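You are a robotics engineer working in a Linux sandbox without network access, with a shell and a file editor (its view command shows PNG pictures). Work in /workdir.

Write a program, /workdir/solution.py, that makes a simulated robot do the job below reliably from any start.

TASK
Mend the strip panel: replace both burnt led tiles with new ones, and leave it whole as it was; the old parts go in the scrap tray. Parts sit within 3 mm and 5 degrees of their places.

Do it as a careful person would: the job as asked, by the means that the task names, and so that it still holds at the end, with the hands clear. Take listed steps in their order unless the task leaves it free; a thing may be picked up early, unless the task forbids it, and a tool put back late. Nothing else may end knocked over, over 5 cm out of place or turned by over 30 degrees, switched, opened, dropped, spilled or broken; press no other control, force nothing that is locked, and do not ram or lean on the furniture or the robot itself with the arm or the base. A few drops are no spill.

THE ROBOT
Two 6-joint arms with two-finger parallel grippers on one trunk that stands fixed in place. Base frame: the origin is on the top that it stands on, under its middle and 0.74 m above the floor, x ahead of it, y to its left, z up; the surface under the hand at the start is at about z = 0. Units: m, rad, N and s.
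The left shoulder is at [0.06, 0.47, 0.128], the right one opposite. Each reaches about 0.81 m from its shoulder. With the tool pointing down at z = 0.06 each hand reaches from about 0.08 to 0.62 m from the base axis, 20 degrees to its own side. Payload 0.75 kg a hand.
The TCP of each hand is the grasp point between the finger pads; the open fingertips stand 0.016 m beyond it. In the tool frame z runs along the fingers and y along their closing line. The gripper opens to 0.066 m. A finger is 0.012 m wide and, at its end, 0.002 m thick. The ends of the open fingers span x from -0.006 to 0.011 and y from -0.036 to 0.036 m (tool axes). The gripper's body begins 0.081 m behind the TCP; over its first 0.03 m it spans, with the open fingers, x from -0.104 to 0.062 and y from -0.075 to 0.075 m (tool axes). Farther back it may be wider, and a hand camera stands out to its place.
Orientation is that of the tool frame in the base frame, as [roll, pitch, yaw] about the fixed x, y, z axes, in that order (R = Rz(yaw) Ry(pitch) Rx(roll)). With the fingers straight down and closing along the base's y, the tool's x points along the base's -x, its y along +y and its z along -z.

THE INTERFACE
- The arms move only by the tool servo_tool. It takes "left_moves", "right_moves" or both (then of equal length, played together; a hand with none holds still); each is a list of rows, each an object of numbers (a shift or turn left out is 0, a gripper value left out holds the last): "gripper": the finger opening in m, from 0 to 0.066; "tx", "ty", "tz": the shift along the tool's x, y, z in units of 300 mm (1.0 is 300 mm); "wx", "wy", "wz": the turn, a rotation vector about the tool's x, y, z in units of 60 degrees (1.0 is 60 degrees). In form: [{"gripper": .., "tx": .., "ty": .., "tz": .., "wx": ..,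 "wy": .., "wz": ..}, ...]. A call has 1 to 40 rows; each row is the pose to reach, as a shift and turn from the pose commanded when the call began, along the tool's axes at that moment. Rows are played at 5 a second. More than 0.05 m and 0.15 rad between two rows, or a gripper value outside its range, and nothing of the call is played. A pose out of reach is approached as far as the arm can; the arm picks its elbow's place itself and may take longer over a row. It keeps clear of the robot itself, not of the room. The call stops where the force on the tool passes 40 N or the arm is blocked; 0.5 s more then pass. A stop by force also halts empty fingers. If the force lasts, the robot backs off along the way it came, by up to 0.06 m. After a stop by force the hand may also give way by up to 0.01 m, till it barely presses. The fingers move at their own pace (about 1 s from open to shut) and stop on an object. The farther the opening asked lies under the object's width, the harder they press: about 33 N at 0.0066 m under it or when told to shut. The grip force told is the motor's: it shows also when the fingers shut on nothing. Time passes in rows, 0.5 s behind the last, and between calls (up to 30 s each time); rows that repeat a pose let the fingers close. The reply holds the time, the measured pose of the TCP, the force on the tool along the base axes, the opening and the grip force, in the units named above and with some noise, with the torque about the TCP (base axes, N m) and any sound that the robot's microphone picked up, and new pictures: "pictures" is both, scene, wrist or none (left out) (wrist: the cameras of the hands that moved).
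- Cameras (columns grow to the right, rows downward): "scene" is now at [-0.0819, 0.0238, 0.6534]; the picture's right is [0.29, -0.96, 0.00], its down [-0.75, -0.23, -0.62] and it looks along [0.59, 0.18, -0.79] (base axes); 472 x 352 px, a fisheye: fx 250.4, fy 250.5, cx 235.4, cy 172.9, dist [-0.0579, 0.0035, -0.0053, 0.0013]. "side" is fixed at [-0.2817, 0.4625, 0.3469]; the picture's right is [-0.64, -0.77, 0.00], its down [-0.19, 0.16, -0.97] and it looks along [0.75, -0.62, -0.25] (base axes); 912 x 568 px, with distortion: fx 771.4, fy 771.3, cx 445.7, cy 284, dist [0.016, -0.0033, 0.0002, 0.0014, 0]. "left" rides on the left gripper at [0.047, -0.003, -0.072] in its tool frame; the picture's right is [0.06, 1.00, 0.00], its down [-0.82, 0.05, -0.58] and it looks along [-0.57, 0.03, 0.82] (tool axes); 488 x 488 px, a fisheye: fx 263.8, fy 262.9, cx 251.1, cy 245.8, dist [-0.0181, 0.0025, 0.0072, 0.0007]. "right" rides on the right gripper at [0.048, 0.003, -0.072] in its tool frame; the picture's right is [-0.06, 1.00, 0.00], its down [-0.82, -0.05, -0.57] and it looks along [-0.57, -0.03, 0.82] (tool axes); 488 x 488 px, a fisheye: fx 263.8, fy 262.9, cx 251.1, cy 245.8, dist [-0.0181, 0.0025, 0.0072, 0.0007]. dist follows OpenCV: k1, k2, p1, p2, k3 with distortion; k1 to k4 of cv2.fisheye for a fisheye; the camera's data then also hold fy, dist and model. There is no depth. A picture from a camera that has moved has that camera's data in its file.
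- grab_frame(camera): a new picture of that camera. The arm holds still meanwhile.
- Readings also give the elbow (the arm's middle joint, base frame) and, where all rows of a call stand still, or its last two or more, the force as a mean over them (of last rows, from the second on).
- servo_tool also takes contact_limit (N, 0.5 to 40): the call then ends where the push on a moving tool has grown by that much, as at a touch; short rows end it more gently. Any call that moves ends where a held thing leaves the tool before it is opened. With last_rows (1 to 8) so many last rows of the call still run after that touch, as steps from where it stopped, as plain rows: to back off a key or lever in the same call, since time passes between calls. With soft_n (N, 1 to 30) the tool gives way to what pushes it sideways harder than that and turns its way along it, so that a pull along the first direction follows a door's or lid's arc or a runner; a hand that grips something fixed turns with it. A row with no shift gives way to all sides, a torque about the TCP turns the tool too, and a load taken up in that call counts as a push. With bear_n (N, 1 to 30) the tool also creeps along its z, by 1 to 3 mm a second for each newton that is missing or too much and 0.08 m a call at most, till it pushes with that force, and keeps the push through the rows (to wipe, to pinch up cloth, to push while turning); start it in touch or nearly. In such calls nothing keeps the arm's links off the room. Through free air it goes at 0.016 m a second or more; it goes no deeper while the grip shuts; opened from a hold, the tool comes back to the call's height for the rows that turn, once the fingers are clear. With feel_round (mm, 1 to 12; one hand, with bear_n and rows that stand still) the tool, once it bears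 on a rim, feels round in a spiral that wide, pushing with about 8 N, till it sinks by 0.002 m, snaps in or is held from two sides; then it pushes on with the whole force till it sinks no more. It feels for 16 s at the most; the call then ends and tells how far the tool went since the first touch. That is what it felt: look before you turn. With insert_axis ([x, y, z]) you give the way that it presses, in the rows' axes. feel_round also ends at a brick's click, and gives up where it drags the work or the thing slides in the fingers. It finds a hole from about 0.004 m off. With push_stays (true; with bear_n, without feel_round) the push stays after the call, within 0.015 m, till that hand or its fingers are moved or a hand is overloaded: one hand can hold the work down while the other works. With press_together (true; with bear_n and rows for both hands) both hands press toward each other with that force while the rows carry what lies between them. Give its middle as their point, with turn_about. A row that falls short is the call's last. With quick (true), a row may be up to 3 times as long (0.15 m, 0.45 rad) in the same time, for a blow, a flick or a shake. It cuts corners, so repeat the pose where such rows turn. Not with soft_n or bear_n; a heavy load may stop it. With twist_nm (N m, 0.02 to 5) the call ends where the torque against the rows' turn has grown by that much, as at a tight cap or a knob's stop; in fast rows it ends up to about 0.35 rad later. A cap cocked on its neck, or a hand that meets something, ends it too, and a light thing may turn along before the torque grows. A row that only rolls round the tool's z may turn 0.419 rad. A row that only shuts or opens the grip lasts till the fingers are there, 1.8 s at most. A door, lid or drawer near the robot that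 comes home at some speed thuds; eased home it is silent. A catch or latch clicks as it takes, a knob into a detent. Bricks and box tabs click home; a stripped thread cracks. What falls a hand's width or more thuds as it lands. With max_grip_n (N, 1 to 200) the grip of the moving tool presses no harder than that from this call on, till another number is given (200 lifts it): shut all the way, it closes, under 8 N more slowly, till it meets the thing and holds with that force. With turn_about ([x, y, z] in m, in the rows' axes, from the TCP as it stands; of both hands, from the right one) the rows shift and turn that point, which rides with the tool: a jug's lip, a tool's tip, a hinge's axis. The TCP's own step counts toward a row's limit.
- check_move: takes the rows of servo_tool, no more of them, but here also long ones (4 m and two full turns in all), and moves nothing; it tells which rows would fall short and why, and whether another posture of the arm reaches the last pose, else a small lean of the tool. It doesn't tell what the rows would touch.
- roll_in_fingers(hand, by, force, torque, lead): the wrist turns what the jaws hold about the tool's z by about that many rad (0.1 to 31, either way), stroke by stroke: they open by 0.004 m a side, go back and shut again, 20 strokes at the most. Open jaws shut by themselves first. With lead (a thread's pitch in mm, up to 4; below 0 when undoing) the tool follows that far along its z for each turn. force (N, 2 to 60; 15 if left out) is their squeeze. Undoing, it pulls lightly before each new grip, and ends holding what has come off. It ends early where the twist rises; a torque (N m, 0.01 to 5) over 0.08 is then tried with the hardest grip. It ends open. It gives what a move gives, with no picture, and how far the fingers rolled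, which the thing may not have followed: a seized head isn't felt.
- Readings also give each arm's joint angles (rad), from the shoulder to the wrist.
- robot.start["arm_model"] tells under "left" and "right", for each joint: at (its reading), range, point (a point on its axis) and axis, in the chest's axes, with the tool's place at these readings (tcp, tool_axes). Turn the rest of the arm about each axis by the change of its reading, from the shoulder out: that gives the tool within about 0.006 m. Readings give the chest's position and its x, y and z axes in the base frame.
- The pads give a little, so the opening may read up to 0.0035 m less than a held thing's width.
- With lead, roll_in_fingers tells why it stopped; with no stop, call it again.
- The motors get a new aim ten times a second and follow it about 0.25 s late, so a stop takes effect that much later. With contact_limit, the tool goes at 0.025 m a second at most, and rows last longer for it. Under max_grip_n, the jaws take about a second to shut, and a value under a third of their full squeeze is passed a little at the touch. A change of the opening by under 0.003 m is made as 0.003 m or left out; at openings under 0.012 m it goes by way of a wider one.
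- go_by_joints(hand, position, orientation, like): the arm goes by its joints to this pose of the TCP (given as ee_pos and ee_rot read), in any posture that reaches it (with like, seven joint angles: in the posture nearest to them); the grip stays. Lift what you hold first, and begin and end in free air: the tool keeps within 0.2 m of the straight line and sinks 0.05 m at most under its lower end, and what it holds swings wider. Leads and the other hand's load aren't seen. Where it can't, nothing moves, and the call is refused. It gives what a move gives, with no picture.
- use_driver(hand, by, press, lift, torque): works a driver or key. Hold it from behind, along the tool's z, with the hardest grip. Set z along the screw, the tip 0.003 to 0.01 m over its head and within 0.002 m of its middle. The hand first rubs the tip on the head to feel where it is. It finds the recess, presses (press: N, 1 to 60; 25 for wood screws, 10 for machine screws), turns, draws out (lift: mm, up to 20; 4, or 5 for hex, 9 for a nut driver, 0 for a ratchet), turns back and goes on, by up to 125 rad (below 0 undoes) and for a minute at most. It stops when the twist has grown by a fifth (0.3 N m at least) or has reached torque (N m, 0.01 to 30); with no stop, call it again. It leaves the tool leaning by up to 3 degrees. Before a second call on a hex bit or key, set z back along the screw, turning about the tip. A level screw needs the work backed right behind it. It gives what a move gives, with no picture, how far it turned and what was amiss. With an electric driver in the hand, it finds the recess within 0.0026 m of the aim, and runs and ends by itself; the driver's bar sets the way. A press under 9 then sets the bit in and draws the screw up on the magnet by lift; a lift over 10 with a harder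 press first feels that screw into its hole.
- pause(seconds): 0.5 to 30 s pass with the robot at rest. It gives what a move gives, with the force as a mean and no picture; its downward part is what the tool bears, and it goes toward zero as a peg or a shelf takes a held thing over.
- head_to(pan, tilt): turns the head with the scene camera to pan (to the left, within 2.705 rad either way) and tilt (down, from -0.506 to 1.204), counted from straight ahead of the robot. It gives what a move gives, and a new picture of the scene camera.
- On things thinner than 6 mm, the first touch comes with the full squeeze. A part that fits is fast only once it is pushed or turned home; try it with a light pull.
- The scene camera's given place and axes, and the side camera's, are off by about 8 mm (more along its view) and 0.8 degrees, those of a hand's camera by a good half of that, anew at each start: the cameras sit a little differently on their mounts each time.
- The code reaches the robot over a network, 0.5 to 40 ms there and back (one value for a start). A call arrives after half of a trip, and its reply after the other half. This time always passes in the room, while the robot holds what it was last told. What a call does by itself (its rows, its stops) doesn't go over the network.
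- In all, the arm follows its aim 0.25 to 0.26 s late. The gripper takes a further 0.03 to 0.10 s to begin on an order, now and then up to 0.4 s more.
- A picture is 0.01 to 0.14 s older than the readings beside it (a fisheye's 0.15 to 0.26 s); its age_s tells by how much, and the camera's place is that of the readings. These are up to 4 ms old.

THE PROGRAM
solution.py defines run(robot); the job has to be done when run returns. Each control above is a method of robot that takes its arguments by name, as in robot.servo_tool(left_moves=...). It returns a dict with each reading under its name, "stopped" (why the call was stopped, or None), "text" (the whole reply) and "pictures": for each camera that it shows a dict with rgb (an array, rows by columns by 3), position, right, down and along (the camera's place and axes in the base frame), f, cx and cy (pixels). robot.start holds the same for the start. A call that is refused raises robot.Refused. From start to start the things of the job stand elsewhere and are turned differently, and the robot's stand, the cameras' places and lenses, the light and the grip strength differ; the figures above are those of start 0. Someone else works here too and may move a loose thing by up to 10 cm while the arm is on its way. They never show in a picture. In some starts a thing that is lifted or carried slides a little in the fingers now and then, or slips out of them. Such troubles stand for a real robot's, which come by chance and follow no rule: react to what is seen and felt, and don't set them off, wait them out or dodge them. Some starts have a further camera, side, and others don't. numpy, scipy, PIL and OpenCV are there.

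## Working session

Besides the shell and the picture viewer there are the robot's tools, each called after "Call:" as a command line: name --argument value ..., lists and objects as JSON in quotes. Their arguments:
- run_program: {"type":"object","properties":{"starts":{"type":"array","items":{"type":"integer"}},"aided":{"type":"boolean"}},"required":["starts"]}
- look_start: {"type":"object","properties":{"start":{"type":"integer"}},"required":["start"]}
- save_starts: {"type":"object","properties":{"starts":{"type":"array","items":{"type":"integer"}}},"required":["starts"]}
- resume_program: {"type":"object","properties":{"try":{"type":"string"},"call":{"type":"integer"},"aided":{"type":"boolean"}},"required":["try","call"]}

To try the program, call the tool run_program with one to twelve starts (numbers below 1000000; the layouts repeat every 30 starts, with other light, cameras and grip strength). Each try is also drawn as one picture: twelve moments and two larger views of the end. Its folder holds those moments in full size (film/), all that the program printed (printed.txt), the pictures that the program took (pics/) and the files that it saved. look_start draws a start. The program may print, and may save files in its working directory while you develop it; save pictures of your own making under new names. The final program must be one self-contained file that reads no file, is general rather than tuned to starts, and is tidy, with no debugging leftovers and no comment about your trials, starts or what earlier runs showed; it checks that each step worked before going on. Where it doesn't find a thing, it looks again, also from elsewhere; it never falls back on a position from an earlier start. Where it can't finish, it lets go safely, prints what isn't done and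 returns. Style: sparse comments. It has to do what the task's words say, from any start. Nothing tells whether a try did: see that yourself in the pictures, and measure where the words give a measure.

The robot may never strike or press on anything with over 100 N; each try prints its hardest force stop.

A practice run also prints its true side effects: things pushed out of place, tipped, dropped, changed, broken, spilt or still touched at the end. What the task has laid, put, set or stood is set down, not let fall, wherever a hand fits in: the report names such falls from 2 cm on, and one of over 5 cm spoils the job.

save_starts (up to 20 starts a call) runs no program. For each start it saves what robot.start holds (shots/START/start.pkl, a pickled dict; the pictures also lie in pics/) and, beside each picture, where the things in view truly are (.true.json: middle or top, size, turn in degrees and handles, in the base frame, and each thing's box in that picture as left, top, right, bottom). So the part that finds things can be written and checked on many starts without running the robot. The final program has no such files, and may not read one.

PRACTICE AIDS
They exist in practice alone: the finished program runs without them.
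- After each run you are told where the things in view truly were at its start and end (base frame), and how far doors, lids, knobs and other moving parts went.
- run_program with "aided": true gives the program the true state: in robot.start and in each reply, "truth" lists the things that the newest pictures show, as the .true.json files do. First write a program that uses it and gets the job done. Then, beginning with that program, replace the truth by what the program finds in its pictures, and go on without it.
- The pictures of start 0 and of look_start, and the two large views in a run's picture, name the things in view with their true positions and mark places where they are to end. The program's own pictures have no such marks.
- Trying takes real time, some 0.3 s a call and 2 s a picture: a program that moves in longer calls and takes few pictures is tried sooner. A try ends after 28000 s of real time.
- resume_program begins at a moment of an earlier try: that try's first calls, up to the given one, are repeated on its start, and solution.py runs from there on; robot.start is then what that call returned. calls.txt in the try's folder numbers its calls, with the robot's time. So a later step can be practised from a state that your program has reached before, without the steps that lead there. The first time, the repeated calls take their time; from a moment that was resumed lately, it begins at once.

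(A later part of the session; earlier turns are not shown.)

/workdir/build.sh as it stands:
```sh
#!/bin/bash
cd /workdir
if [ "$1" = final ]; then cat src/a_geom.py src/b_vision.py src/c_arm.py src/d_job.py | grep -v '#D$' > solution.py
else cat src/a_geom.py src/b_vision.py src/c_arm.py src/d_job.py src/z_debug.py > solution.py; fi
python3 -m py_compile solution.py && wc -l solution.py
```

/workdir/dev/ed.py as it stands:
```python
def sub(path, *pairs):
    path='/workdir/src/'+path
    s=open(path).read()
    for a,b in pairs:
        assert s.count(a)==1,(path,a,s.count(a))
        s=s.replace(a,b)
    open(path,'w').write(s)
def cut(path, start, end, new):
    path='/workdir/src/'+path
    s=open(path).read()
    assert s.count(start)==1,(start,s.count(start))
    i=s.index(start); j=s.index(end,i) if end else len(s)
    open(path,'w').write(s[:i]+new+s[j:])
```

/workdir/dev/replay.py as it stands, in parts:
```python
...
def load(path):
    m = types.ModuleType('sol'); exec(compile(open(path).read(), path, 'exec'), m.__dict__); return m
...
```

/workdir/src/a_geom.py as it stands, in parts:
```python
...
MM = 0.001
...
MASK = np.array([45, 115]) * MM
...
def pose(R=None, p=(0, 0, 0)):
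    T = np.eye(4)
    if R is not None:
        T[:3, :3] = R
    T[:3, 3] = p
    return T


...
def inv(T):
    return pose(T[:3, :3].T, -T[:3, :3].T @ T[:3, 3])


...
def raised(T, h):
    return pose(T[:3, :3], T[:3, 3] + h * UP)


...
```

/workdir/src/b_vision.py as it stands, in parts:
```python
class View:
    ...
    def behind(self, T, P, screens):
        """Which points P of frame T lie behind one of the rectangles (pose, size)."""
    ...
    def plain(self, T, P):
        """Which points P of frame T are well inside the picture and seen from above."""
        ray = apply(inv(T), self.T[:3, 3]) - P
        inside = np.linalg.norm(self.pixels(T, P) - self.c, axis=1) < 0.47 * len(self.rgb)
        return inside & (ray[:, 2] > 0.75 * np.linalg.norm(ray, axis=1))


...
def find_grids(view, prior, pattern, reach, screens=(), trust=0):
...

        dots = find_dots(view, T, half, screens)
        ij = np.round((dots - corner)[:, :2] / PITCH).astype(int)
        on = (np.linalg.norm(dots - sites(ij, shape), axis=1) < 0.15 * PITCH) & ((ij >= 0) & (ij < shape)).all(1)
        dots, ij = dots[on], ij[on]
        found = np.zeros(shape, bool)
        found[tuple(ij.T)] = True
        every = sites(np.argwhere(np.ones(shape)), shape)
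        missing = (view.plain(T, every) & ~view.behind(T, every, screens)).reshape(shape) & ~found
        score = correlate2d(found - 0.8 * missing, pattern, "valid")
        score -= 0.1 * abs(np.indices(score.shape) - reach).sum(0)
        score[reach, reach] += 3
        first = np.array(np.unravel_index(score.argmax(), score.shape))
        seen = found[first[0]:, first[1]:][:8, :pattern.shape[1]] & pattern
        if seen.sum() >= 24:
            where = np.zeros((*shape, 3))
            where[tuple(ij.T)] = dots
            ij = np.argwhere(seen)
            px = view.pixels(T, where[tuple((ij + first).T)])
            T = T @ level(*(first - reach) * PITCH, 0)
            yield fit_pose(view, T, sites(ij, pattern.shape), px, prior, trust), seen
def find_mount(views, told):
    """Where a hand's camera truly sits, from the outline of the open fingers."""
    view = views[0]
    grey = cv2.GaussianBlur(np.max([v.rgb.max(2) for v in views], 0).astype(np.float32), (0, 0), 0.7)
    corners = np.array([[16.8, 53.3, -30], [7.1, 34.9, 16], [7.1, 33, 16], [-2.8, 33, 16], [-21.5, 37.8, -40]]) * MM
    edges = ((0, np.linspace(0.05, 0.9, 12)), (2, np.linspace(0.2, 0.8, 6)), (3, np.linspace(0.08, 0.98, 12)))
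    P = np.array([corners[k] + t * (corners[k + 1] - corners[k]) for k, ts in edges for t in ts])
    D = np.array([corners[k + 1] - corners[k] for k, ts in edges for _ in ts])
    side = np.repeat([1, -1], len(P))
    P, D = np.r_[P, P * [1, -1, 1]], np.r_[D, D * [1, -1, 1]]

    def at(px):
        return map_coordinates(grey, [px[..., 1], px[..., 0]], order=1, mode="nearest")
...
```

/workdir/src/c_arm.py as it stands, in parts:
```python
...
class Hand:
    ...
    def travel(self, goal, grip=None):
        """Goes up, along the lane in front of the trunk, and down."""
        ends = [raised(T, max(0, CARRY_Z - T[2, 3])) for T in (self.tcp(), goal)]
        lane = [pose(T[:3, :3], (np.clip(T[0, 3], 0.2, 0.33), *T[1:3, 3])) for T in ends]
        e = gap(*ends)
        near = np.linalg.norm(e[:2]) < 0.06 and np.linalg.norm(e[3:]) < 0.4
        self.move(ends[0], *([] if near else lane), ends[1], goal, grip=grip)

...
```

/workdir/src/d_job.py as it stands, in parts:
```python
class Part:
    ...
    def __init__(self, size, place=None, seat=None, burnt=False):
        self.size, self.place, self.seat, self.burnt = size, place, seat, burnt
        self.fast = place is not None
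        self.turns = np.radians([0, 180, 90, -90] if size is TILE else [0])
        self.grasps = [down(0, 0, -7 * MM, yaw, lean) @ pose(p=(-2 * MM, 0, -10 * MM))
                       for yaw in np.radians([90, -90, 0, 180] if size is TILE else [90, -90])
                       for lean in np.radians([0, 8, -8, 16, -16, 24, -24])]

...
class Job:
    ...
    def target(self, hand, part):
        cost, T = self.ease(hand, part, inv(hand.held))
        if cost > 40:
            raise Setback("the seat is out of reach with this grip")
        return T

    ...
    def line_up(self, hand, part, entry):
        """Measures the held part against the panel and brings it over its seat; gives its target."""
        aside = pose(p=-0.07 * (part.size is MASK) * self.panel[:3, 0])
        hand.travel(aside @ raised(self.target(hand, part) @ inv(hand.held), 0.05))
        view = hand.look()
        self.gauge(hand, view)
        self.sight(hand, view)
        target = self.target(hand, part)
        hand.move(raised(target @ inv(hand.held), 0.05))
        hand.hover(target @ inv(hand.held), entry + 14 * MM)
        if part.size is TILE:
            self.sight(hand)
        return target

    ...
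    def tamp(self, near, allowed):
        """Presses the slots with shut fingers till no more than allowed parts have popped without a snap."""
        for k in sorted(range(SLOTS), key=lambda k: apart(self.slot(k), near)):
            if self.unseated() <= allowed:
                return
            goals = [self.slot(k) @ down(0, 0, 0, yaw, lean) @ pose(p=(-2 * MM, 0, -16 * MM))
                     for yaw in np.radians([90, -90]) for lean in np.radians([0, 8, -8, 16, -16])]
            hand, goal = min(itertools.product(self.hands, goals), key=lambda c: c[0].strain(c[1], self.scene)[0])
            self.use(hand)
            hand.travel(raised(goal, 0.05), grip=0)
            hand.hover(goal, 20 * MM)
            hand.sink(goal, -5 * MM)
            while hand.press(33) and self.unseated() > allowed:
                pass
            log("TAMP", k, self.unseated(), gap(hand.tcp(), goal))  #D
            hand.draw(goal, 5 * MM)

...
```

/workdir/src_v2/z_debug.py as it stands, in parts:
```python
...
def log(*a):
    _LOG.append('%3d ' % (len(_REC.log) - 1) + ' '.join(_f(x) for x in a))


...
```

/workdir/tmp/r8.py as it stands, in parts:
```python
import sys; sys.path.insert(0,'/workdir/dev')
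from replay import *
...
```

View /workdir/tmp/a.png

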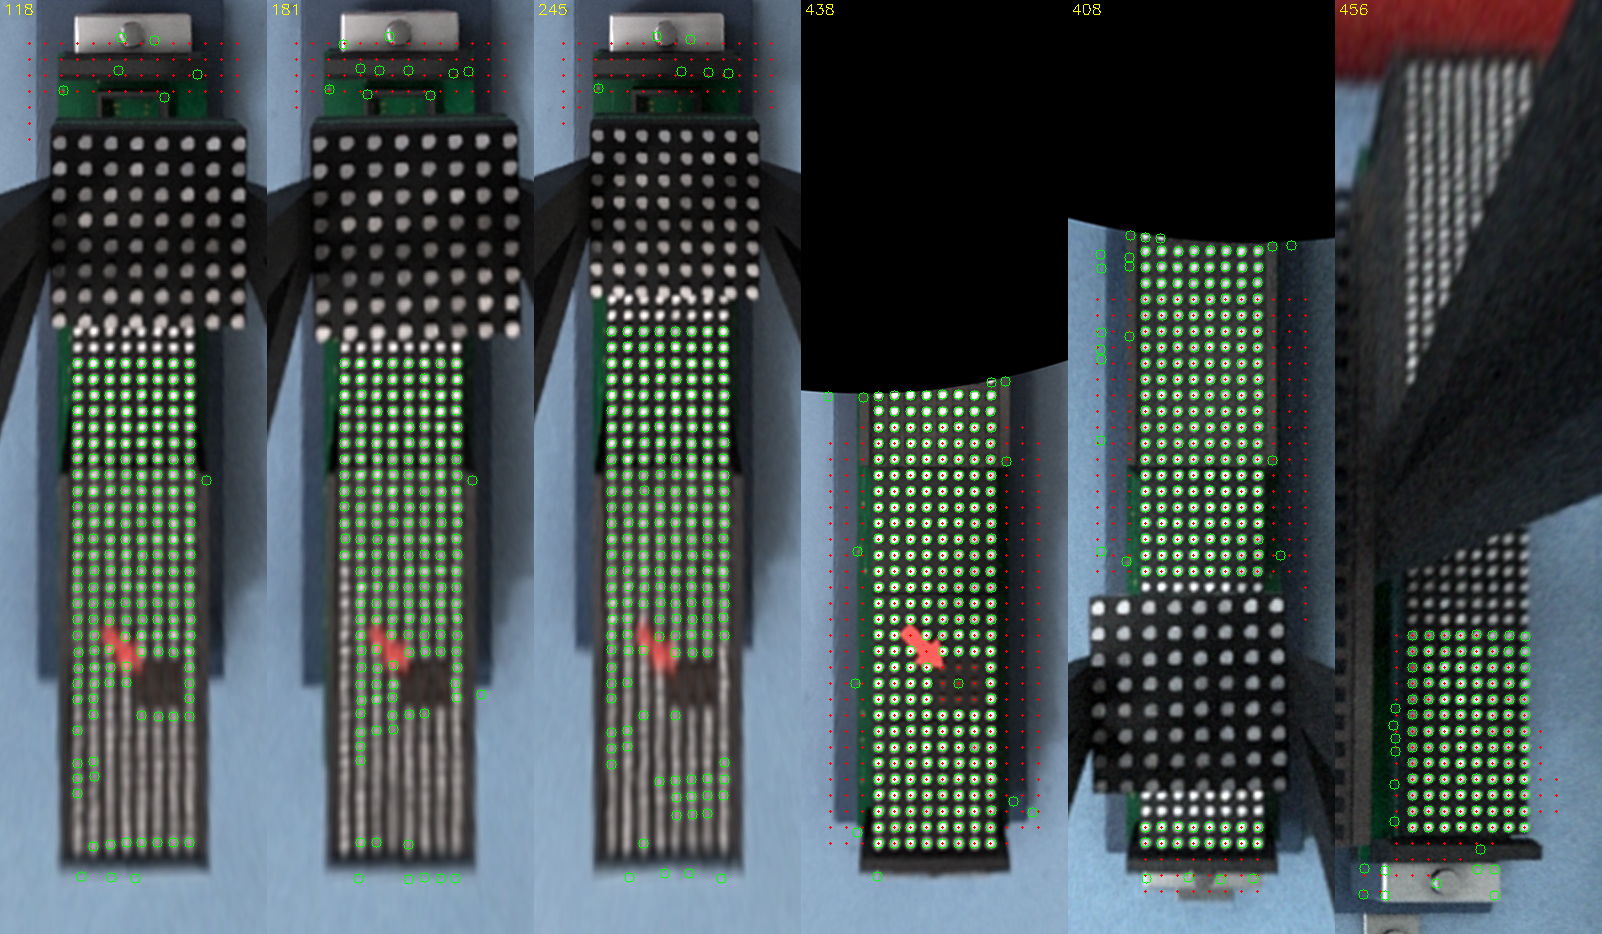

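```bash
cd /workdir && python3 - <<'E'
import sys; sys.path.insert(0,'/workdir/dev')
from ed import *
sub('b_vision.py',('''        missing = (view.plain(T, every) & ~view.behind(T, every, screens)).reshape(shape) & ~found
        score = correlate2d(found - 0.8 * missing, pattern, "valid")
''','''        plain = (view.plain(T, every) & ~view.behind(T, every, screens)).reshape(shape)
        score = correlate2d(np.where(found, 0.5 + 0.5 * plain, -0.8 * plain), pattern, "valid")
'''),
('[[16.8, 53.3, -30], [7.1, 34.9, 16], [7.1, 33, 16], [-2.8, 33, 16], [-21.5, 37.8, -40]]','[[17.8, 53.3, -30], [8.1, 34.9, 16], [8.1, 33, 16], [-1.8, 33, 16], [-20.5, 37.8, -40]]'))
sub('d_job.py',('pose(p=(-2 * MM, 0, -10 * MM))','pose(p=(-3 * MM, 0, -10 * MM))'),('pose(p=(-2 * MM, 0, -16 * MM))','pose(p=(-3 * MM, 0, -16 * MM))'),
('''        aside = pose(p=-0.07 * (part.size is MASK) * self.panel[:3, 0])
        hand.travel(aside @ raised(self.target(hand, part) @ inv(hand.held), 0.05))
''','''        above = raised(self.target(hand, part) @ inv(hand.held), 0.05)
        aside = 0.07 * self.panel[:3, 0] if part.size is MASK else 0.045 * above[:3, 0] * [1, 1, 0]
        hand.travel(pose(p=-aside) @ above)
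'''))
E
./build.sh; python3 tmp/r8.py | grep -v "^.* \. [^ ]* [^ ]* \. \. " | cut -c1-130
```

```text
1156 solution.py
016_start0 122 right 176 154 [0.0 0.1 -0.1|0.0 -0.0 -0.0] . (0,-1) (0,1) . (1,0) (0,-2) (0,2)
016_start0 181 right 180 168 [0.0 0.0 -0.0|-0.0 -0.0 -0.0] . (0,-1) (0,1) (0,2) (0,2) (0,-2) (0,2)
016_start0 245 right 186 186 [-0.0 0.0 -0.0|0.0 -0.0 0.0] . (0,-1) (0,1) (0,2) (0,2) (0,-2) (0,2)
016_start0 322 right 197 171 [0.0 0.1 -0.1|0.0 -0.0 -0.0] . (0,-1) (0,1) (0,2) (1,0) (0,-2) (0,2)
016_start0 438 right 222 222 [-0.0 -0.0 -0.0|0.0 -0.0 -0.0] . (0,2) (0,1) (0,2) (0,2) . (0,2)
016_start0 543 right 56 56 [0.0 -4.8 0.0|0.0 0.0 -0.0] (0,-1) (0,-1) (0,-1) (0,-1) (0,-1) (0,-1) (0,-1)
016_start0 547 right 58 58 [0.0 -4.8 0.0|-0.0 0.0 -0.0] (0,-1) (0,-1) (0,-1) (0,-1) (0,-1) (0,-1) (0,-1)
016_start1 150 right 209 213 [-0.0 -0.0 0.0|-0.0 -0.0 0.0] . (0,-1) (0,1) (0,2) (0,2) (0,-2) (0,2)
016_start1 171 right 215 189 [0.0 0.1 -0.1|0.0 -0.0 0.0] . (0,-1) (0,1) . (1,0) (0,-2) (0,2)
016_start1 242 right 205 188 [0.0 0.3 -0.2|0.1 -0.1 -0.0] . (0,-1) (0,1) (0,2) (1,0) . (0,2)
016_start2 118 right 208 182 [0.0 0.2 -0.2|0.1 -0.0 -0.0] . (0,2) (0,1) (0,2) (0,2) . (0,2)
016_start2 122 right 218 177 [0.0 0.2 -0.1|0.1 -0.0 0.0] . (0,-1) (0,1) . (1,0) (0,-2) (0,2)
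016_start3 147 right 198 198 [-0.0 0.0 -0.0|0.0 0.0 -0.0] . (0,-1) (0,1) (0,2) (0,2) (0,-2) (0,2)
016_start3 175 right 187 159 [0.0 0.1 -0.1|0.0 -0.0 0.0] . (0,-1) (0,1) . (1,0) (0,-2) (0,2)
016_start3 221 right 187 187 [0.0 0.0 -0.0|-0.0 -0.0 -0.0] . (0,-1) (0,1) (0,2) (0,2) (0,-2) (0,2)
016_start3 225 right 197 168 [0.0 0.2 -0.1|0.0 -0.0 -0.0] . (0,-1) (0,1) . (1,0) (0,-2) (0,2)
016_start3 456 left 155 104 [0.3 -4.8 -0.4|0.2 -0.2 0.2] (0,-1) (0,-1) (0,-1) (0,-1) (0,-1) (0,-1) (0,-1)
016_start3 844 left 176 104 [0.5 -4.9 -0.6|0.3 -0.3 0.3] (0,-1) (0,-1) (0,-1) (0,-1) (0,-1) (0,-1) (0,-1)
```

```bash
cd /workdir && python3 - <<'E'
import sys; sys.path.insert(0,'/workdir/dev')
from ed import *
sub('b_vision.py',('''        score -= 0.1 * abs(np.indices(score.shape) - reach).sum(0)
        score[reach, reach] += 3
''','''        away = abs(np.indices(score.shape) - reach)
        score -= (3 * (away > 0) + 0.1 * away).sum(0)
'''))
E
./build.sh
```

```text
1156 solution.py
```

Call:
run_program --starts '[60,65,68,72,77,85,86,63]'

```text
start 60: the program ran to its end; ended at 170 s after 128 calls; force stops 0; side effects: none; picture: runs/018_start60/film.png
truly, at the start (base frame, m): led tile middle [0.31, 0.086, 0.044], turned -90.0 degrees; led tile middle [0.439, -0.013, 0.008], turned -6.0 degrees; led tile middle [0.31, 0.009, 0.044], turned -90.0 degrees; led tile middle [0.31, -0.029, 0.044], turned -90.0 degrees; led tile middle [0.31, -0.068, 0.044], turned -90.0 degrees; led tile middle [0.158, 0.007, 0.008], turned -18.0 degrees; louvred mask middle [0.31, 0.048, 0.046], turned -90.0 degrees; louvred mask middle [0.31, -0.068, 0.046], turned -90.0 degrees; burnt led tile middle [0.31, 0.048, 0.044], turned -90.0 degrees; burnt led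 tile middle [0.31, -0.106, 0.044], turned -90.0 degrees; scrap tray inside top [0.33, -0.285, 0.004], turned -90.0 degrees; scrap tray middle [0.33, -0.285, 0.013], turned -90.0 degrees; leaflet middle [0.623, 0.054, 0.133], turned -85.0 degrees
truly, at the end (base frame, m): led tile middle [0.31, 0.086, 0.044], turned -90.0 degrees; led tile middle [0.439, -0.013, 0.008], turned -6.0 degrees; led tile middle [0.31, 0.009, 0.044], turned -90.0 degrees; led tile middle [0.31, -0.029, 0.044], turned -90.0 degrees; led tile middle [0.31, -0.068, 0.044], turned -90.0 degrees; led tile middle [0.158, 0.007, 0.008], turned -18.0 degrees; louvred mask middle [0.31, 0.048, 0.046], turned -90.0 degrees; louvred mask middle [0.19, -0.122, 0.01], turned -90.0 degrees; burnt led tile middle [0.31, 0.048, 0.044], turned -90.0 degrees; burnt led tile middle [0.329, -0.257, 0.012], turned -90.0 degrees; scrap tray inside top [0.33, -0.285, 0.004], turned -90.0 degrees; short green bar middle [0.265, 0.475, 0.009], turned -2.0 degrees; long green bar middle [0.265, 0.525, 0.009], turned -94.0 degrees; short green bar middle [0.265, 0.575, 0.009], turned -4.0 degrees; blue driver middle [0.36, 0.475, 0.01], turned -89.0 degrees; long green bar middle [0.362, 0.525, 0.009], turned -88.0 degrees
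Stopped: the arm was stopped on its way. Not done: fit a new tile 1, put back mask 1, take off mask 2, scrap tile 5, fit a new tile 5, put back mask 2
UNFINISHED ['100 fit the arm was stopped on its way', '103 fit the arm was stopped on its way', '106 fit the arm was stopped on its way', '109 fit the arm was stopped on its way', '112 fit the arm was stopped on its way', '115 fit the arm was stopped on its way', '118 fit the arm was stopped on its way', '121 fit the arm was stopped on its way', '124 fit the arm was stopped on its way', '127 fit the arm was stopped on its way'] real 294 s

start 65: the program ran to its end; ended at 538 s after 496 calls; force stops 0; side effects: none; picture: runs/018_start65/film.png
truly, at the start (base frame, m): led tile middle [0.31, 0.086, 0.044], turned -90.0 degrees; led tile middle [0.416, -0.022, 0.008], turned -93.0 degrees; led tile middle [0.31, 0.009, 0.044], turned -90.0 degrees; led tile middle [0.31, -0.029, 0.044], turned -90.0 degrees; led tile middle [0.31, -0.068, 0.044], turned -90.0 degrees; led tile middle [0.214, 0.015, 0.008], turned -166.0 degrees; louvred mask middle [0.31, 0.048, 0.046], turned -90.0 degrees; louvred mask middle [0.31, -0.068, 0.046], turned -90.0 degrees; burnt led tile middle [0.31, 0.048, 0.044], turned -90.0 degrees; burnt led tile middle [0.31, -0.106, 0.044], turned -90.0 degrees; scrap tray inside top [0.33, -0.285, 0.004], turned -90.0 degrees; scrap tray middle [0.33, -0.285, 0.013], turned -90.0 degrees; leaflet middle [0.609, -0.018, 0.133], turned -100.0 degrees; blue driver middle [0.36, 0.475, 0.01], turned -89.0 degrees; short green bar middle [0.265, 0.475, 0.009], turned -2.0 degrees
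truly, at the end (base frame, m): led tile middle [0.31, 0.086, 0.044], turned -90.0 degrees; led tile middle [0.31, 0.048, 0.044], turned 90.0 degrees; led tile middle [0.31, 0.009, 0.044], turned -90.0 degrees; led tile middle [0.31, -0.029, 0.044], turned -90.0 degrees; led tile middle [0.31, -0.068, 0.044], turned -90.0 degrees; led tile middle [0.31, -0.106, 0.044], turned 90.0 degrees; louvred mask middle [0.31, 0.048, 0.046], turned -90.0 degrees; louvred mask middle [0.31, -0.068, 0.046], turned -90.0 degrees; burnt led tile middle [0.331, -0.315, 0.012], turned -90.0 degrees; burnt led tile middle [0.332, -0.256, 0.012], turned -90.0 degrees; scrap tray inside top [0.33, -0.285, 0.004], turned -90.0 degrees; short green bar middle [0.265, 0.475, 0.009], turned -2.0 degrees; long green bar middle [0.265, 0.525, 0.009], turned -94.0 degrees; blue driver middle [0.36, 0.475, 0.01], turned -89.0 degrees; short green bar middle [0.265, 0.575, 0.009], turned -4.0 degrees; long green bar middle [0.362, 0.525, 0.009], turned -88.0 degrees
DONE ['375 fit the plug is crosswise to its socket'] real 1180 s

start 68: the program ran to its end; ended at 497 s after 470 calls; force stops 0; side effects: none; picture: runs/018_start68/film.png
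truly, at the start (base frame, m): led tile middle [0.26, 0.036, 0.044], turned -90.0 degrees; led tile middle [0.361, 0.199, 0.008], turned 48.0 degrees; led tile middle [0.26, -0.041, 0.044], turned -90.0 degrees; led tile middle [0.26, -0.079, 0.044], turned -90.0 degrees; led tile middle [0.26, -0.118, 0.044], turned -90.0 degrees; led tile middle [0.114, -0.022, 0.008], turned 145.0 degrees; louvred mask middle [0.26, -0.002, 0.046], turned -90.0 degrees; louvred mask middle [0.26, -0.118, 0.046], turned -90.0 degrees; burnt led tile middle [0.26, -0.002, 0.044], turned -90.0 degrees; burnt led tile middle [0.26, -0.156, 0.044], turned -90.0 degrees; scrap tray inside top [0.28, -0.335, 0.004], turned -90.0 degrees; scrap tray middle [0.28, -0.335, 0.013], turned -90.0 degrees; leaflet middle [0.547, -0.106, 0.133], turned -87.0 degrees; blue driver middle [0.31, 0.425, 0.01], turned -89.0 degrees
truly, at the end (base frame, m): led tile middle [0.26, 0.036, 0.044], turned -90.0 degrees; led tile middle [0.26, -0.002, 0.044], turned 90.0 degrees; led tile middle [0.26, -0.041, 0.044], turned -90.0 degrees; led tile middle [0.26, -0.079, 0.044], turned -90.0 degrees; led tile middle [0.26, -0.118, 0.044], turned -90.0 degrees; led tile middle [0.26, -0.156, 0.044], turned -90.0 degrees; louvred mask middle [0.26, -0.002, 0.046], turned -90.0 degrees; louvred mask middle [0.26, -0.118, 0.046], turned -90.0 degrees; burnt led tile middle [0.281, -0.365, 0.012], turned -90.0 degrees; burnt led tile middle [0.28, -0.323, 0.012], turned -90.0 degrees; scrap tray inside top [0.28, -0.335, 0.004], turned -90.0 degrees; blue driver middle [0.31, 0.425, 0.01], turned -89.0 degrees; long green bar middle [0.312, 0.475, 0.009], turned -88.0 degrees; long green bar middle [0.215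, 0.475, 0.009], turned -94.0 degrees; short green bar middle [0.215, 0.425, 0.009], turned -2.0 degrees; long green bar middle [0.312, 0.525, 0.009], turned -91.0 degrees
DONE ['355 fit the plug is crosswise to its socket'] real 1114 s

start 72: the program ran to its end; ended at 532 s after 483 calls; force stops 0; side effects: none; picture: runs/018_start72/film.png
truly, at the start (base frame, m): led tile middle [0.31, 0.086, 0.044], turned -90.0 degrees; led tile middle [0.424, 0.029, 0.008], turned 168.0 degrees; led tile middle [0.31, 0.009, 0.044], turned -90.0 degrees; led tile middle [0.31, -0.029, 0.044], turned -90.0 degrees; led tile middle [0.31, -0.068, 0.044], turned -90.0 degrees; led tile middle [0.438, 0.156, 0.008], turned -128.0 degrees; louvred mask middle [0.31, 0.048, 0.046], turned -90.0 degrees; louvred mask middle [0.31, -0.068, 0.046], turned -90.0 degrees; burnt led tile middle [0.31, 0.048, 0.044], turned -90.0 degrees; burnt led tile middle [0.31, -0.106, 0.044], turned -90.0 degrees; scrap tray inside top [0.33, -0.285, 0.004], turned -90.0 degrees; scrap tray middle [0.33, -0.285, 0.013], turned -90.0 degrees; leaflet middle [0.61, 0.04, 0.133], turned -86.0 degrees; blue driver middle [0.36, 0.475, 0.01], turned -89.0 degrees; short green bar middle [0.265, 0.475, 0.009], turned -2.0 degrees
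truly, at the end (base frame, m): led tile middle [0.31, 0.086, 0.044], turned -90.0 degrees; led tile middle [0.31, -0.106, 0.044], turned 90.0 degrees; led tile middle [0.31, 0.009, 0.044], turned -90.0 degrees; led tile middle [0.31, -0.029, 0.044], turned -90.0 degrees; led tile middle [0.31, -0.068, 0.044], turned -90.0 degrees; led tile middle [0.31, 0.048, 0.044], turned 90.0 degrees; louvred mask middle [0.31, 0.048, 0.046], turned -90.0 degrees; louvred mask middle [0.31, -0.068, 0.046], turned -90.0 degrees; burnt led tile middle [0.328, -0.314, 0.012], turned -89.0 degrees; burnt led tile middle [0.329, -0.256, 0.012], turned -90.0 degrees; scrap tray inside top [0.33, -0.285, 0.004], turned -90.0 degrees; short green bar middle [0.265, 0.475, 0.009], turned -2.0 degrees; long green bar middle [0.265, 0.525, 0.009], turned -94.0 degrees; blue driver middle [0.36, 0.475, 0.01], turned -89.0 degrees; short green bar middle [0.265, 0.575, 0.009], turned -4.0 degrees; long green bar middle [0.362, 0.525, 0.009], turned -88.0 degrees
DONE ['185 fit the plug is crosswise to its socket'] real 1132 s

start 77: the program ran to its end; ended at 820 s after 752 calls; force stops 0; side effects: none; picture: runs/018_start77/film.png
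truly, at the start (base frame, m): led tile middle [0.26, 0.036, 0.044], turned -90.0 degrees; led tile middle [0.261, 0.271, 0.008], turned 0.0 degrees; led tile middle [0.26, -0.041, 0.044], turned -90.0 degrees; led tile middle [0.26, -0.079, 0.044], turned -90.0 degrees; led tile middle [0.26, -0.118, 0.044], turned -90.0 degrees; led tile middle [0.322, 0.118, 0.008], turned 74.0 degrees; louvred mask middle [0.26, -0.002, 0.046], turned -90.0 degrees; louvred mask middle [0.26, -0.118, 0.046], turned -90.0 degrees; burnt led tile middle [0.26, -0.002, 0.044], turned -90.0 degrees; burnt led tile middle [0.26, -0.156, 0.044], turned -90.0 degrees; scrap tray inside top [0.28, -0.335, 0.004], turned -90.0 degrees; leaflet middle [0.507, -0.153, 0.133], turned -89.0 degrees; scrap tray middle [0.28, -0.335, 0.013], turned -90.0 degrees
truly, at the end (base frame, m): led tile middle [0.26, 0.036, 0.044], turned -90.0 degrees; led tile middle [0.26, -0.002, 0.044], turned 90.0 degrees; led tile middle [0.26, -0.041, 0.044], turned -90.0 degrees; led tile middle [0.26, -0.079, 0.044], turned -90.0 degrees; led tile middle [0.26, -0.118, 0.044], turned -90.0 degrees; led tile middle [0.26, -0.156, 0.044], turned 90.0 degrees; louvred mask middle [0.26, -0.002, 0.046], turned -90.0 degrees; louvred mask middle [0.26, -0.118, 0.046], turned -90.0 degrees; burnt led tile middle [0.279, -0.361, 0.012], turned -90.0 degrees; burnt led tile middle [0.277, -0.31, 0.012], turned -90.0 degrees; scrap tray inside top [0.28, -0.335, 0.004], turned -90.0 degrees; long green bar middle [0.215, 0.475, 0.009], turned -93.0 degrees; short green bar middle [0.215, 0.425, 0.009], turned -2.0 degrees; long green bar middle [0.312, 0.475, 0.009], turned -88.0 degrees; short green bar middle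 [0.215, 0.525, 0.009], turned -4.0 degrees; blue driver middle [0.31, 0.425, 0.01], turned -89.0 degrees
DONE ['234 fit the plug is crosswise to its socket', '457 scrap something lies where the part is to go', '489 scrap something lies where the part is to go', '624 fit the plug is crosswise to its socket'] real 1914 s

start 85: the program ran to its end; ended at 533 s after 496 calls; force stops 0; side effects: none; picture: runs/018_start85/film.png
truly, at the start (base frame, m): led tile middle [0.31, 0.086, 0.044], turned -90.0 degrees; led tile middle [0.457, 0.025, 0.008], turned -28.0 degrees; led tile middle [0.31, 0.009, 0.044], turned -90.0 degrees; led tile middle [0.31, -0.029, 0.044], turned -90.0 degrees; led tile middle [0.31, -0.068, 0.044], turned -90.0 degrees; led tile middle [0.413, -0.05, 0.008], turned 110.0 degrees; louvred mask middle [0.31, 0.048, 0.046], turned -90.0 degrees; louvred mask middle [0.31, -0.068, 0.046], turned -90.0 degrees; burnt led tile middle [0.31, 0.048, 0.044], turned -90.0 degrees; burnt led tile middle [0.31, -0.106, 0.044], turned -90.0 degrees; scrap tray inside top [0.33, -0.285, 0.004], turned -90.0 degrees; scrap tray middle [0.33, -0.285, 0.013], turned -90.0 degrees; leaflet middle [0.608, 0.127, 0.133], turned -88.0 degrees; blue driver middle [0.36, 0.475, 0.01], turned -89.0 degrees; short green bar middle [0.265, 0.475, 0.009], turned -2.0 degrees
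truly, at the end (base frame, m): led tile middle [0.31, 0.086, 0.044], turned -90.0 degrees; led tile middle [0.31, 0.048, 0.044], turned -90.0 degrees; led tile middle [0.31, 0.009, 0.044], turned -90.0 degrees; led tile middle [0.31, -0.029, 0.044], turned -90.0 degrees; led tile middle [0.31, -0.068, 0.044], turned -90.0 degrees; led tile middle [0.31, -0.106, 0.044], turned 90.0 degrees; louvred mask middle [0.31, 0.048, 0.046], turned -90.0 degrees; louvred mask middle [0.31, -0.068, 0.046], turned -90.0 degrees; burnt led tile middle [0.328, -0.313, 0.012], turned -90.0 degrees; burnt led tile middle [0.33, -0.258, 0.012], turned -90.0 degrees; scrap tray inside top [0.33, -0.285, 0.004], turned -90.0 degrees; short green bar middle [0.265, 0.475, 0.009], turned -2.0 degrees; long green bar middle [0.265, 0.525, 0.009], turned -93.0 degrees; blue driver middle [0.36, 0.475, 0.01], turned -89.0 degrees; short green bar middle [0.265, 0.575, 0.009], turned -4.0 degrees; long green bar middle [0.362, 0.525, 0.009], turned -88.0 degrees
DONE ['185 fit the plug is crosswise to its socket'] real 1148 s

start 86: the program ran to its end; ended at 526 s after 478 calls; force stops 0; side effects: none; picture: runs/018_start86/film.png
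truly, at the start (base frame, m): led tile middle [0.31, 0.086, 0.044], turned -90.0 degrees; led tile middle [0.097, 0.077, 0.008], turned 131.0 degrees; led tile middle [0.31, 0.009, 0.044], turned -90.0 degrees; led tile middle [0.31, -0.029, 0.044], turned -90.0 degrees; led tile middle [0.31, -0.068, 0.044], turned -90.0 degrees; led tile middle [0.466, -0.039, 0.008], turned -111.0 degrees; louvred mask middle [0.31, 0.048, 0.046], turned -90.0 degrees; louvred mask middle [0.31, -0.068, 0.046], turned -90.0 degrees; burnt led tile middle [0.31, 0.048, 0.044], turned -90.0 degrees; burnt led tile middle [0.31, -0.106, 0.044], turned -90.0 degrees; scrap tray inside top [0.33, -0.285, 0.004], turned -90.0 degrees; scrap tray middle [0.33, -0.285, 0.013], turned -90.0 degrees; leaflet middle [0.627, 0.106, 0.133], turned -88.0 degrees; blue driver middle [0.36, 0.475, 0.01], turned -89.0 degrees; short green bar middle [0.265, 0.475, 0.009], turned -2.0 degrees
truly, at the end (base frame, m): led tile middle [0.31, 0.086, 0.044], turned -90.0 degrees; led tile middle [0.31, -0.106, 0.044], turned -90.0 degrees; led tile middle [0.31, 0.009, 0.044], turned -90.0 degrees; led tile middle [0.31, -0.029, 0.044], turned -90.0 degrees; led tile middle [0.31, -0.068, 0.044], turned -90.0 degrees; led tile middle [0.31, 0.048, 0.044], turned 90.0 degrees; louvred mask middle [0.31, 0.048, 0.046], turned -90.0 degrees; louvred mask middle [0.31, -0.068, 0.046], turned -90.0 degrees; burnt led tile middle [0.33, -0.315, 0.012], turned -90.0 degrees; burnt led tile middle [0.329, -0.257, 0.012], turned -90.0 degrees; scrap tray inside top [0.33, -0.285, 0.004], turned -90.0 degrees; short green bar middle [0.265, 0.475, 0.009], turned -2.0 degrees; long green bar middle [0.265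, 0.525, 0.009], turned -94.0 degrees; blue driver middle [0.36, 0.475, 0.01], turned -89.0 degrees; short green bar middle [0.265, 0.575, 0.009], turned -4.0 degrees; long green bar middle [0.362, 0.525, 0.009], turned -88.0 degrees
DONE ['363 fit the plug is crosswise to its socket'] real 1162 s

start 63: the program ran to its end; ended at 462 s after 419 calls; force stops 0; side effects: none; picture: runs/018_start63/film.png
truly, at the start (base frame, m): led tile middle [0.31, 0.036, 0.044], turned -90.0 degrees; led tile middle [0.392, 0.075, 0.008], turned -153.0 degrees; led tile middle [0.31, -0.041, 0.044], turned -90.0 degrees; led tile middle [0.31, -0.079, 0.044], turned -90.0 degrees; led tile middle [0.31, -0.118, 0.044], turned -90.0 degrees; led tile middle [0.152, 0.231, 0.008], turned -34.0 degrees; louvred mask middle [0.31, -0.002, 0.046], turned -90.0 degrees; louvred mask middle [0.31, -0.118, 0.046], turned -90.0 degrees; burnt led tile middle [0.31, -0.002, 0.044], turned -90.0 degrees; burnt led tile middle [0.31, -0.156, 0.044], turned -90.0 degrees; scrap tray inside top [0.33, -0.335, 0.004], turned -90.0 degrees; scrap tray middle [0.33, -0.335, 0.013], turned -90.0 degrees; leaflet middle [0.57, -0.062, 0.133], turned -89.0 degrees
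truly, at the end (base frame, m): led tile middle [0.31, 0.036, 0.044], turned -90.0 degrees; led tile middle [0.31, -0.002, 0.044], turned 90.0 degrees; led tile middle [0.31, -0.041, 0.044], turned -90.0 degrees; led tile middle [0.31, -0.079, 0.044], turned -90.0 degrees; led tile middle [0.31, -0.118, 0.044], turned -90.0 degrees; led tile middle [0.31, -0.156, 0.044], turned 90.0 degrees; louvred mask middle [0.31, -0.002, 0.046], turned -90.0 degrees; louvred mask middle [0.31, -0.118, 0.046], turned -90.0 degrees; burnt led tile middle [0.33, -0.367, 0.012], turned -90.0 degrees; burnt led tile middle [0.328, -0.308, 0.012], turned -90.0 degrees; scrap tray inside top [0.33, -0.335, 0.004], turned -90.0 degrees; long green bar middle [0.265, 0.475, 0.009], turned -94.0 degrees; short green bar middle [0.265, 0.425, 0.009], turned -2.0 degrees; short green bar middle [0.265, 0.525, 0.009], turned -4.0 degrees; blue driver middle [0.36, 0.425, 0.01], turned -89.0 degrees; long green bar middle [0.362, 0.475, 0.009], turned -88.0 degrees
DONE [] real 923 s
```

```bash
cd /workdir; awk '$1>=88 && $1<=106' runs/018_start60/log.txt | cut -c1-260; python3 - <<'E'
import pickle,numpy as np
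L=pickle.load(open('runs/018_start60/log.pkl','rb'))
for n in list(range(94,104)):
    k,a,r=L[n]
    if k=='servo_tool':
        s=[x for x in a if x.endswith('moves')][0]; h=s[:-6]
        print(n,h,len(a[s]),np.round(np.array(r[h+'_ee_pos'])*1e3,1),np.round(r[h+'_ee_rot'],2),r[h+'_joint angles'],r['stopped'])
E
```

```text
 95 tray 0.821 [0.352 -0.291 0.026] 1.017
 97 spy tile 53 22.000 [-1.3 -0.4 0.2|0.2 -0.6 -0.0]
 97 STEP fit a new tile 1
 99 loose [0.734 0.452 -0.02] [0.696 0.167 0.0] [0.538 0.2 -0.095] [0.533 0.202 -0.168] [0.494 0.267 0.52] [0.488 0.365 0.52]
 99 plan 5.893 4.553 right right
 99 plan 0.049 0.000 right left
 99 plan 0.000 0.000 right right
 99 plan 0.000 0.000 right right
 99 plan 12.485 0.000 left left
 99 plan 11.753 0.000 left left
 99 plan 0.049 0.000 right left
100    >> the right upper arm leant on something, up to 35 N / stopped in row 6 (right hand): the arm was blocked; the commanded pose is now the measured one
100 SETBACK fit the arm was stopped on its way
101    >> the right upper arm leant on something, up to 9 N
102 loose [0.731 0.452 -0.02] [0.689 0.167 0.0] [0.538 0.2 -0.095] [0.527 0.202 -0.168] [0.495 0.267 0.52] [0.491 0.365 0.52]
102 plan 5.910 4.553 right right
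102 plan 0.049 0.000 right left
102 plan 0.000 0.000 right right
102 plan 0.000 0.000 right right
102 plan 12.230 0.000 left left
102 plan 11.753 0.000 left left
102 plan 0.049 0.000 right left
103    >> the right upper arm leant on something, up to 48 N / stopped in row 6 (right hand): the arm was blocked (upper arm on something outside); the commanded pose is now the measured one
103 SETBACK fit the arm was stopped on its way
104    >> the right upper arm leant on something, up to 11 N
105 loose [0.736 0.455 -0.015] [0.693 0.167 0.0] [0.541 0.2 -0.095] [0.533 0.202 -0.168] [0.499 0.365 0.52] [0.495 0.267 0.52]
105 plan 6.766 4.993 right right
105 plan 0.049 0.000 right left
105 plan 0.000 0.000 right right
105 plan 0.000 0.000 right right
105 plan 11.753 0.000 left left
105 plan 12.230 0.000 left left
105 plan 0.049 0.000 right left
106    >> the right upper arm leant on something, up to 45 N / stopped in row 6 (right hand): the arm was blocked (upper arm on something outside); the commanded pose is now the measured one
106 SETBACK fit the arm was stopped on its way
98 right 18 [ 242.7 -450.9  246.5] [3.03 0.   3.12] [-0.014, -0.585, 0.0, 2.042, 0.108, 1.682, 0.019] None
100 right 16 [ 236.7 -380.4  220.1] [ 3.06 -0.01  3.03] [0.398, -0.559, 0.0, 2.112, 0.072, 1.559, 0.51] stopped in row 6 (right hand): the arm was blocked; the commanded pose is now the measured one
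101 right 7 [ 239.8 -450.5  250.3] [3.01 0.   3.11] [-0.038, -0.593, 0.0, 2.035, 0.133, 1.7, 0.009] None
103 right 16 [ 230.3 -377.4  233.1] [ 2.99 -0.02  3.02] [0.353, -0.592, 0.0, 2.094, 0.141, 1.587, 0.48] stopped in row 6 (right hand): the arm was blocked (upper arm on something outside); the commanded pose is now the measured one
```

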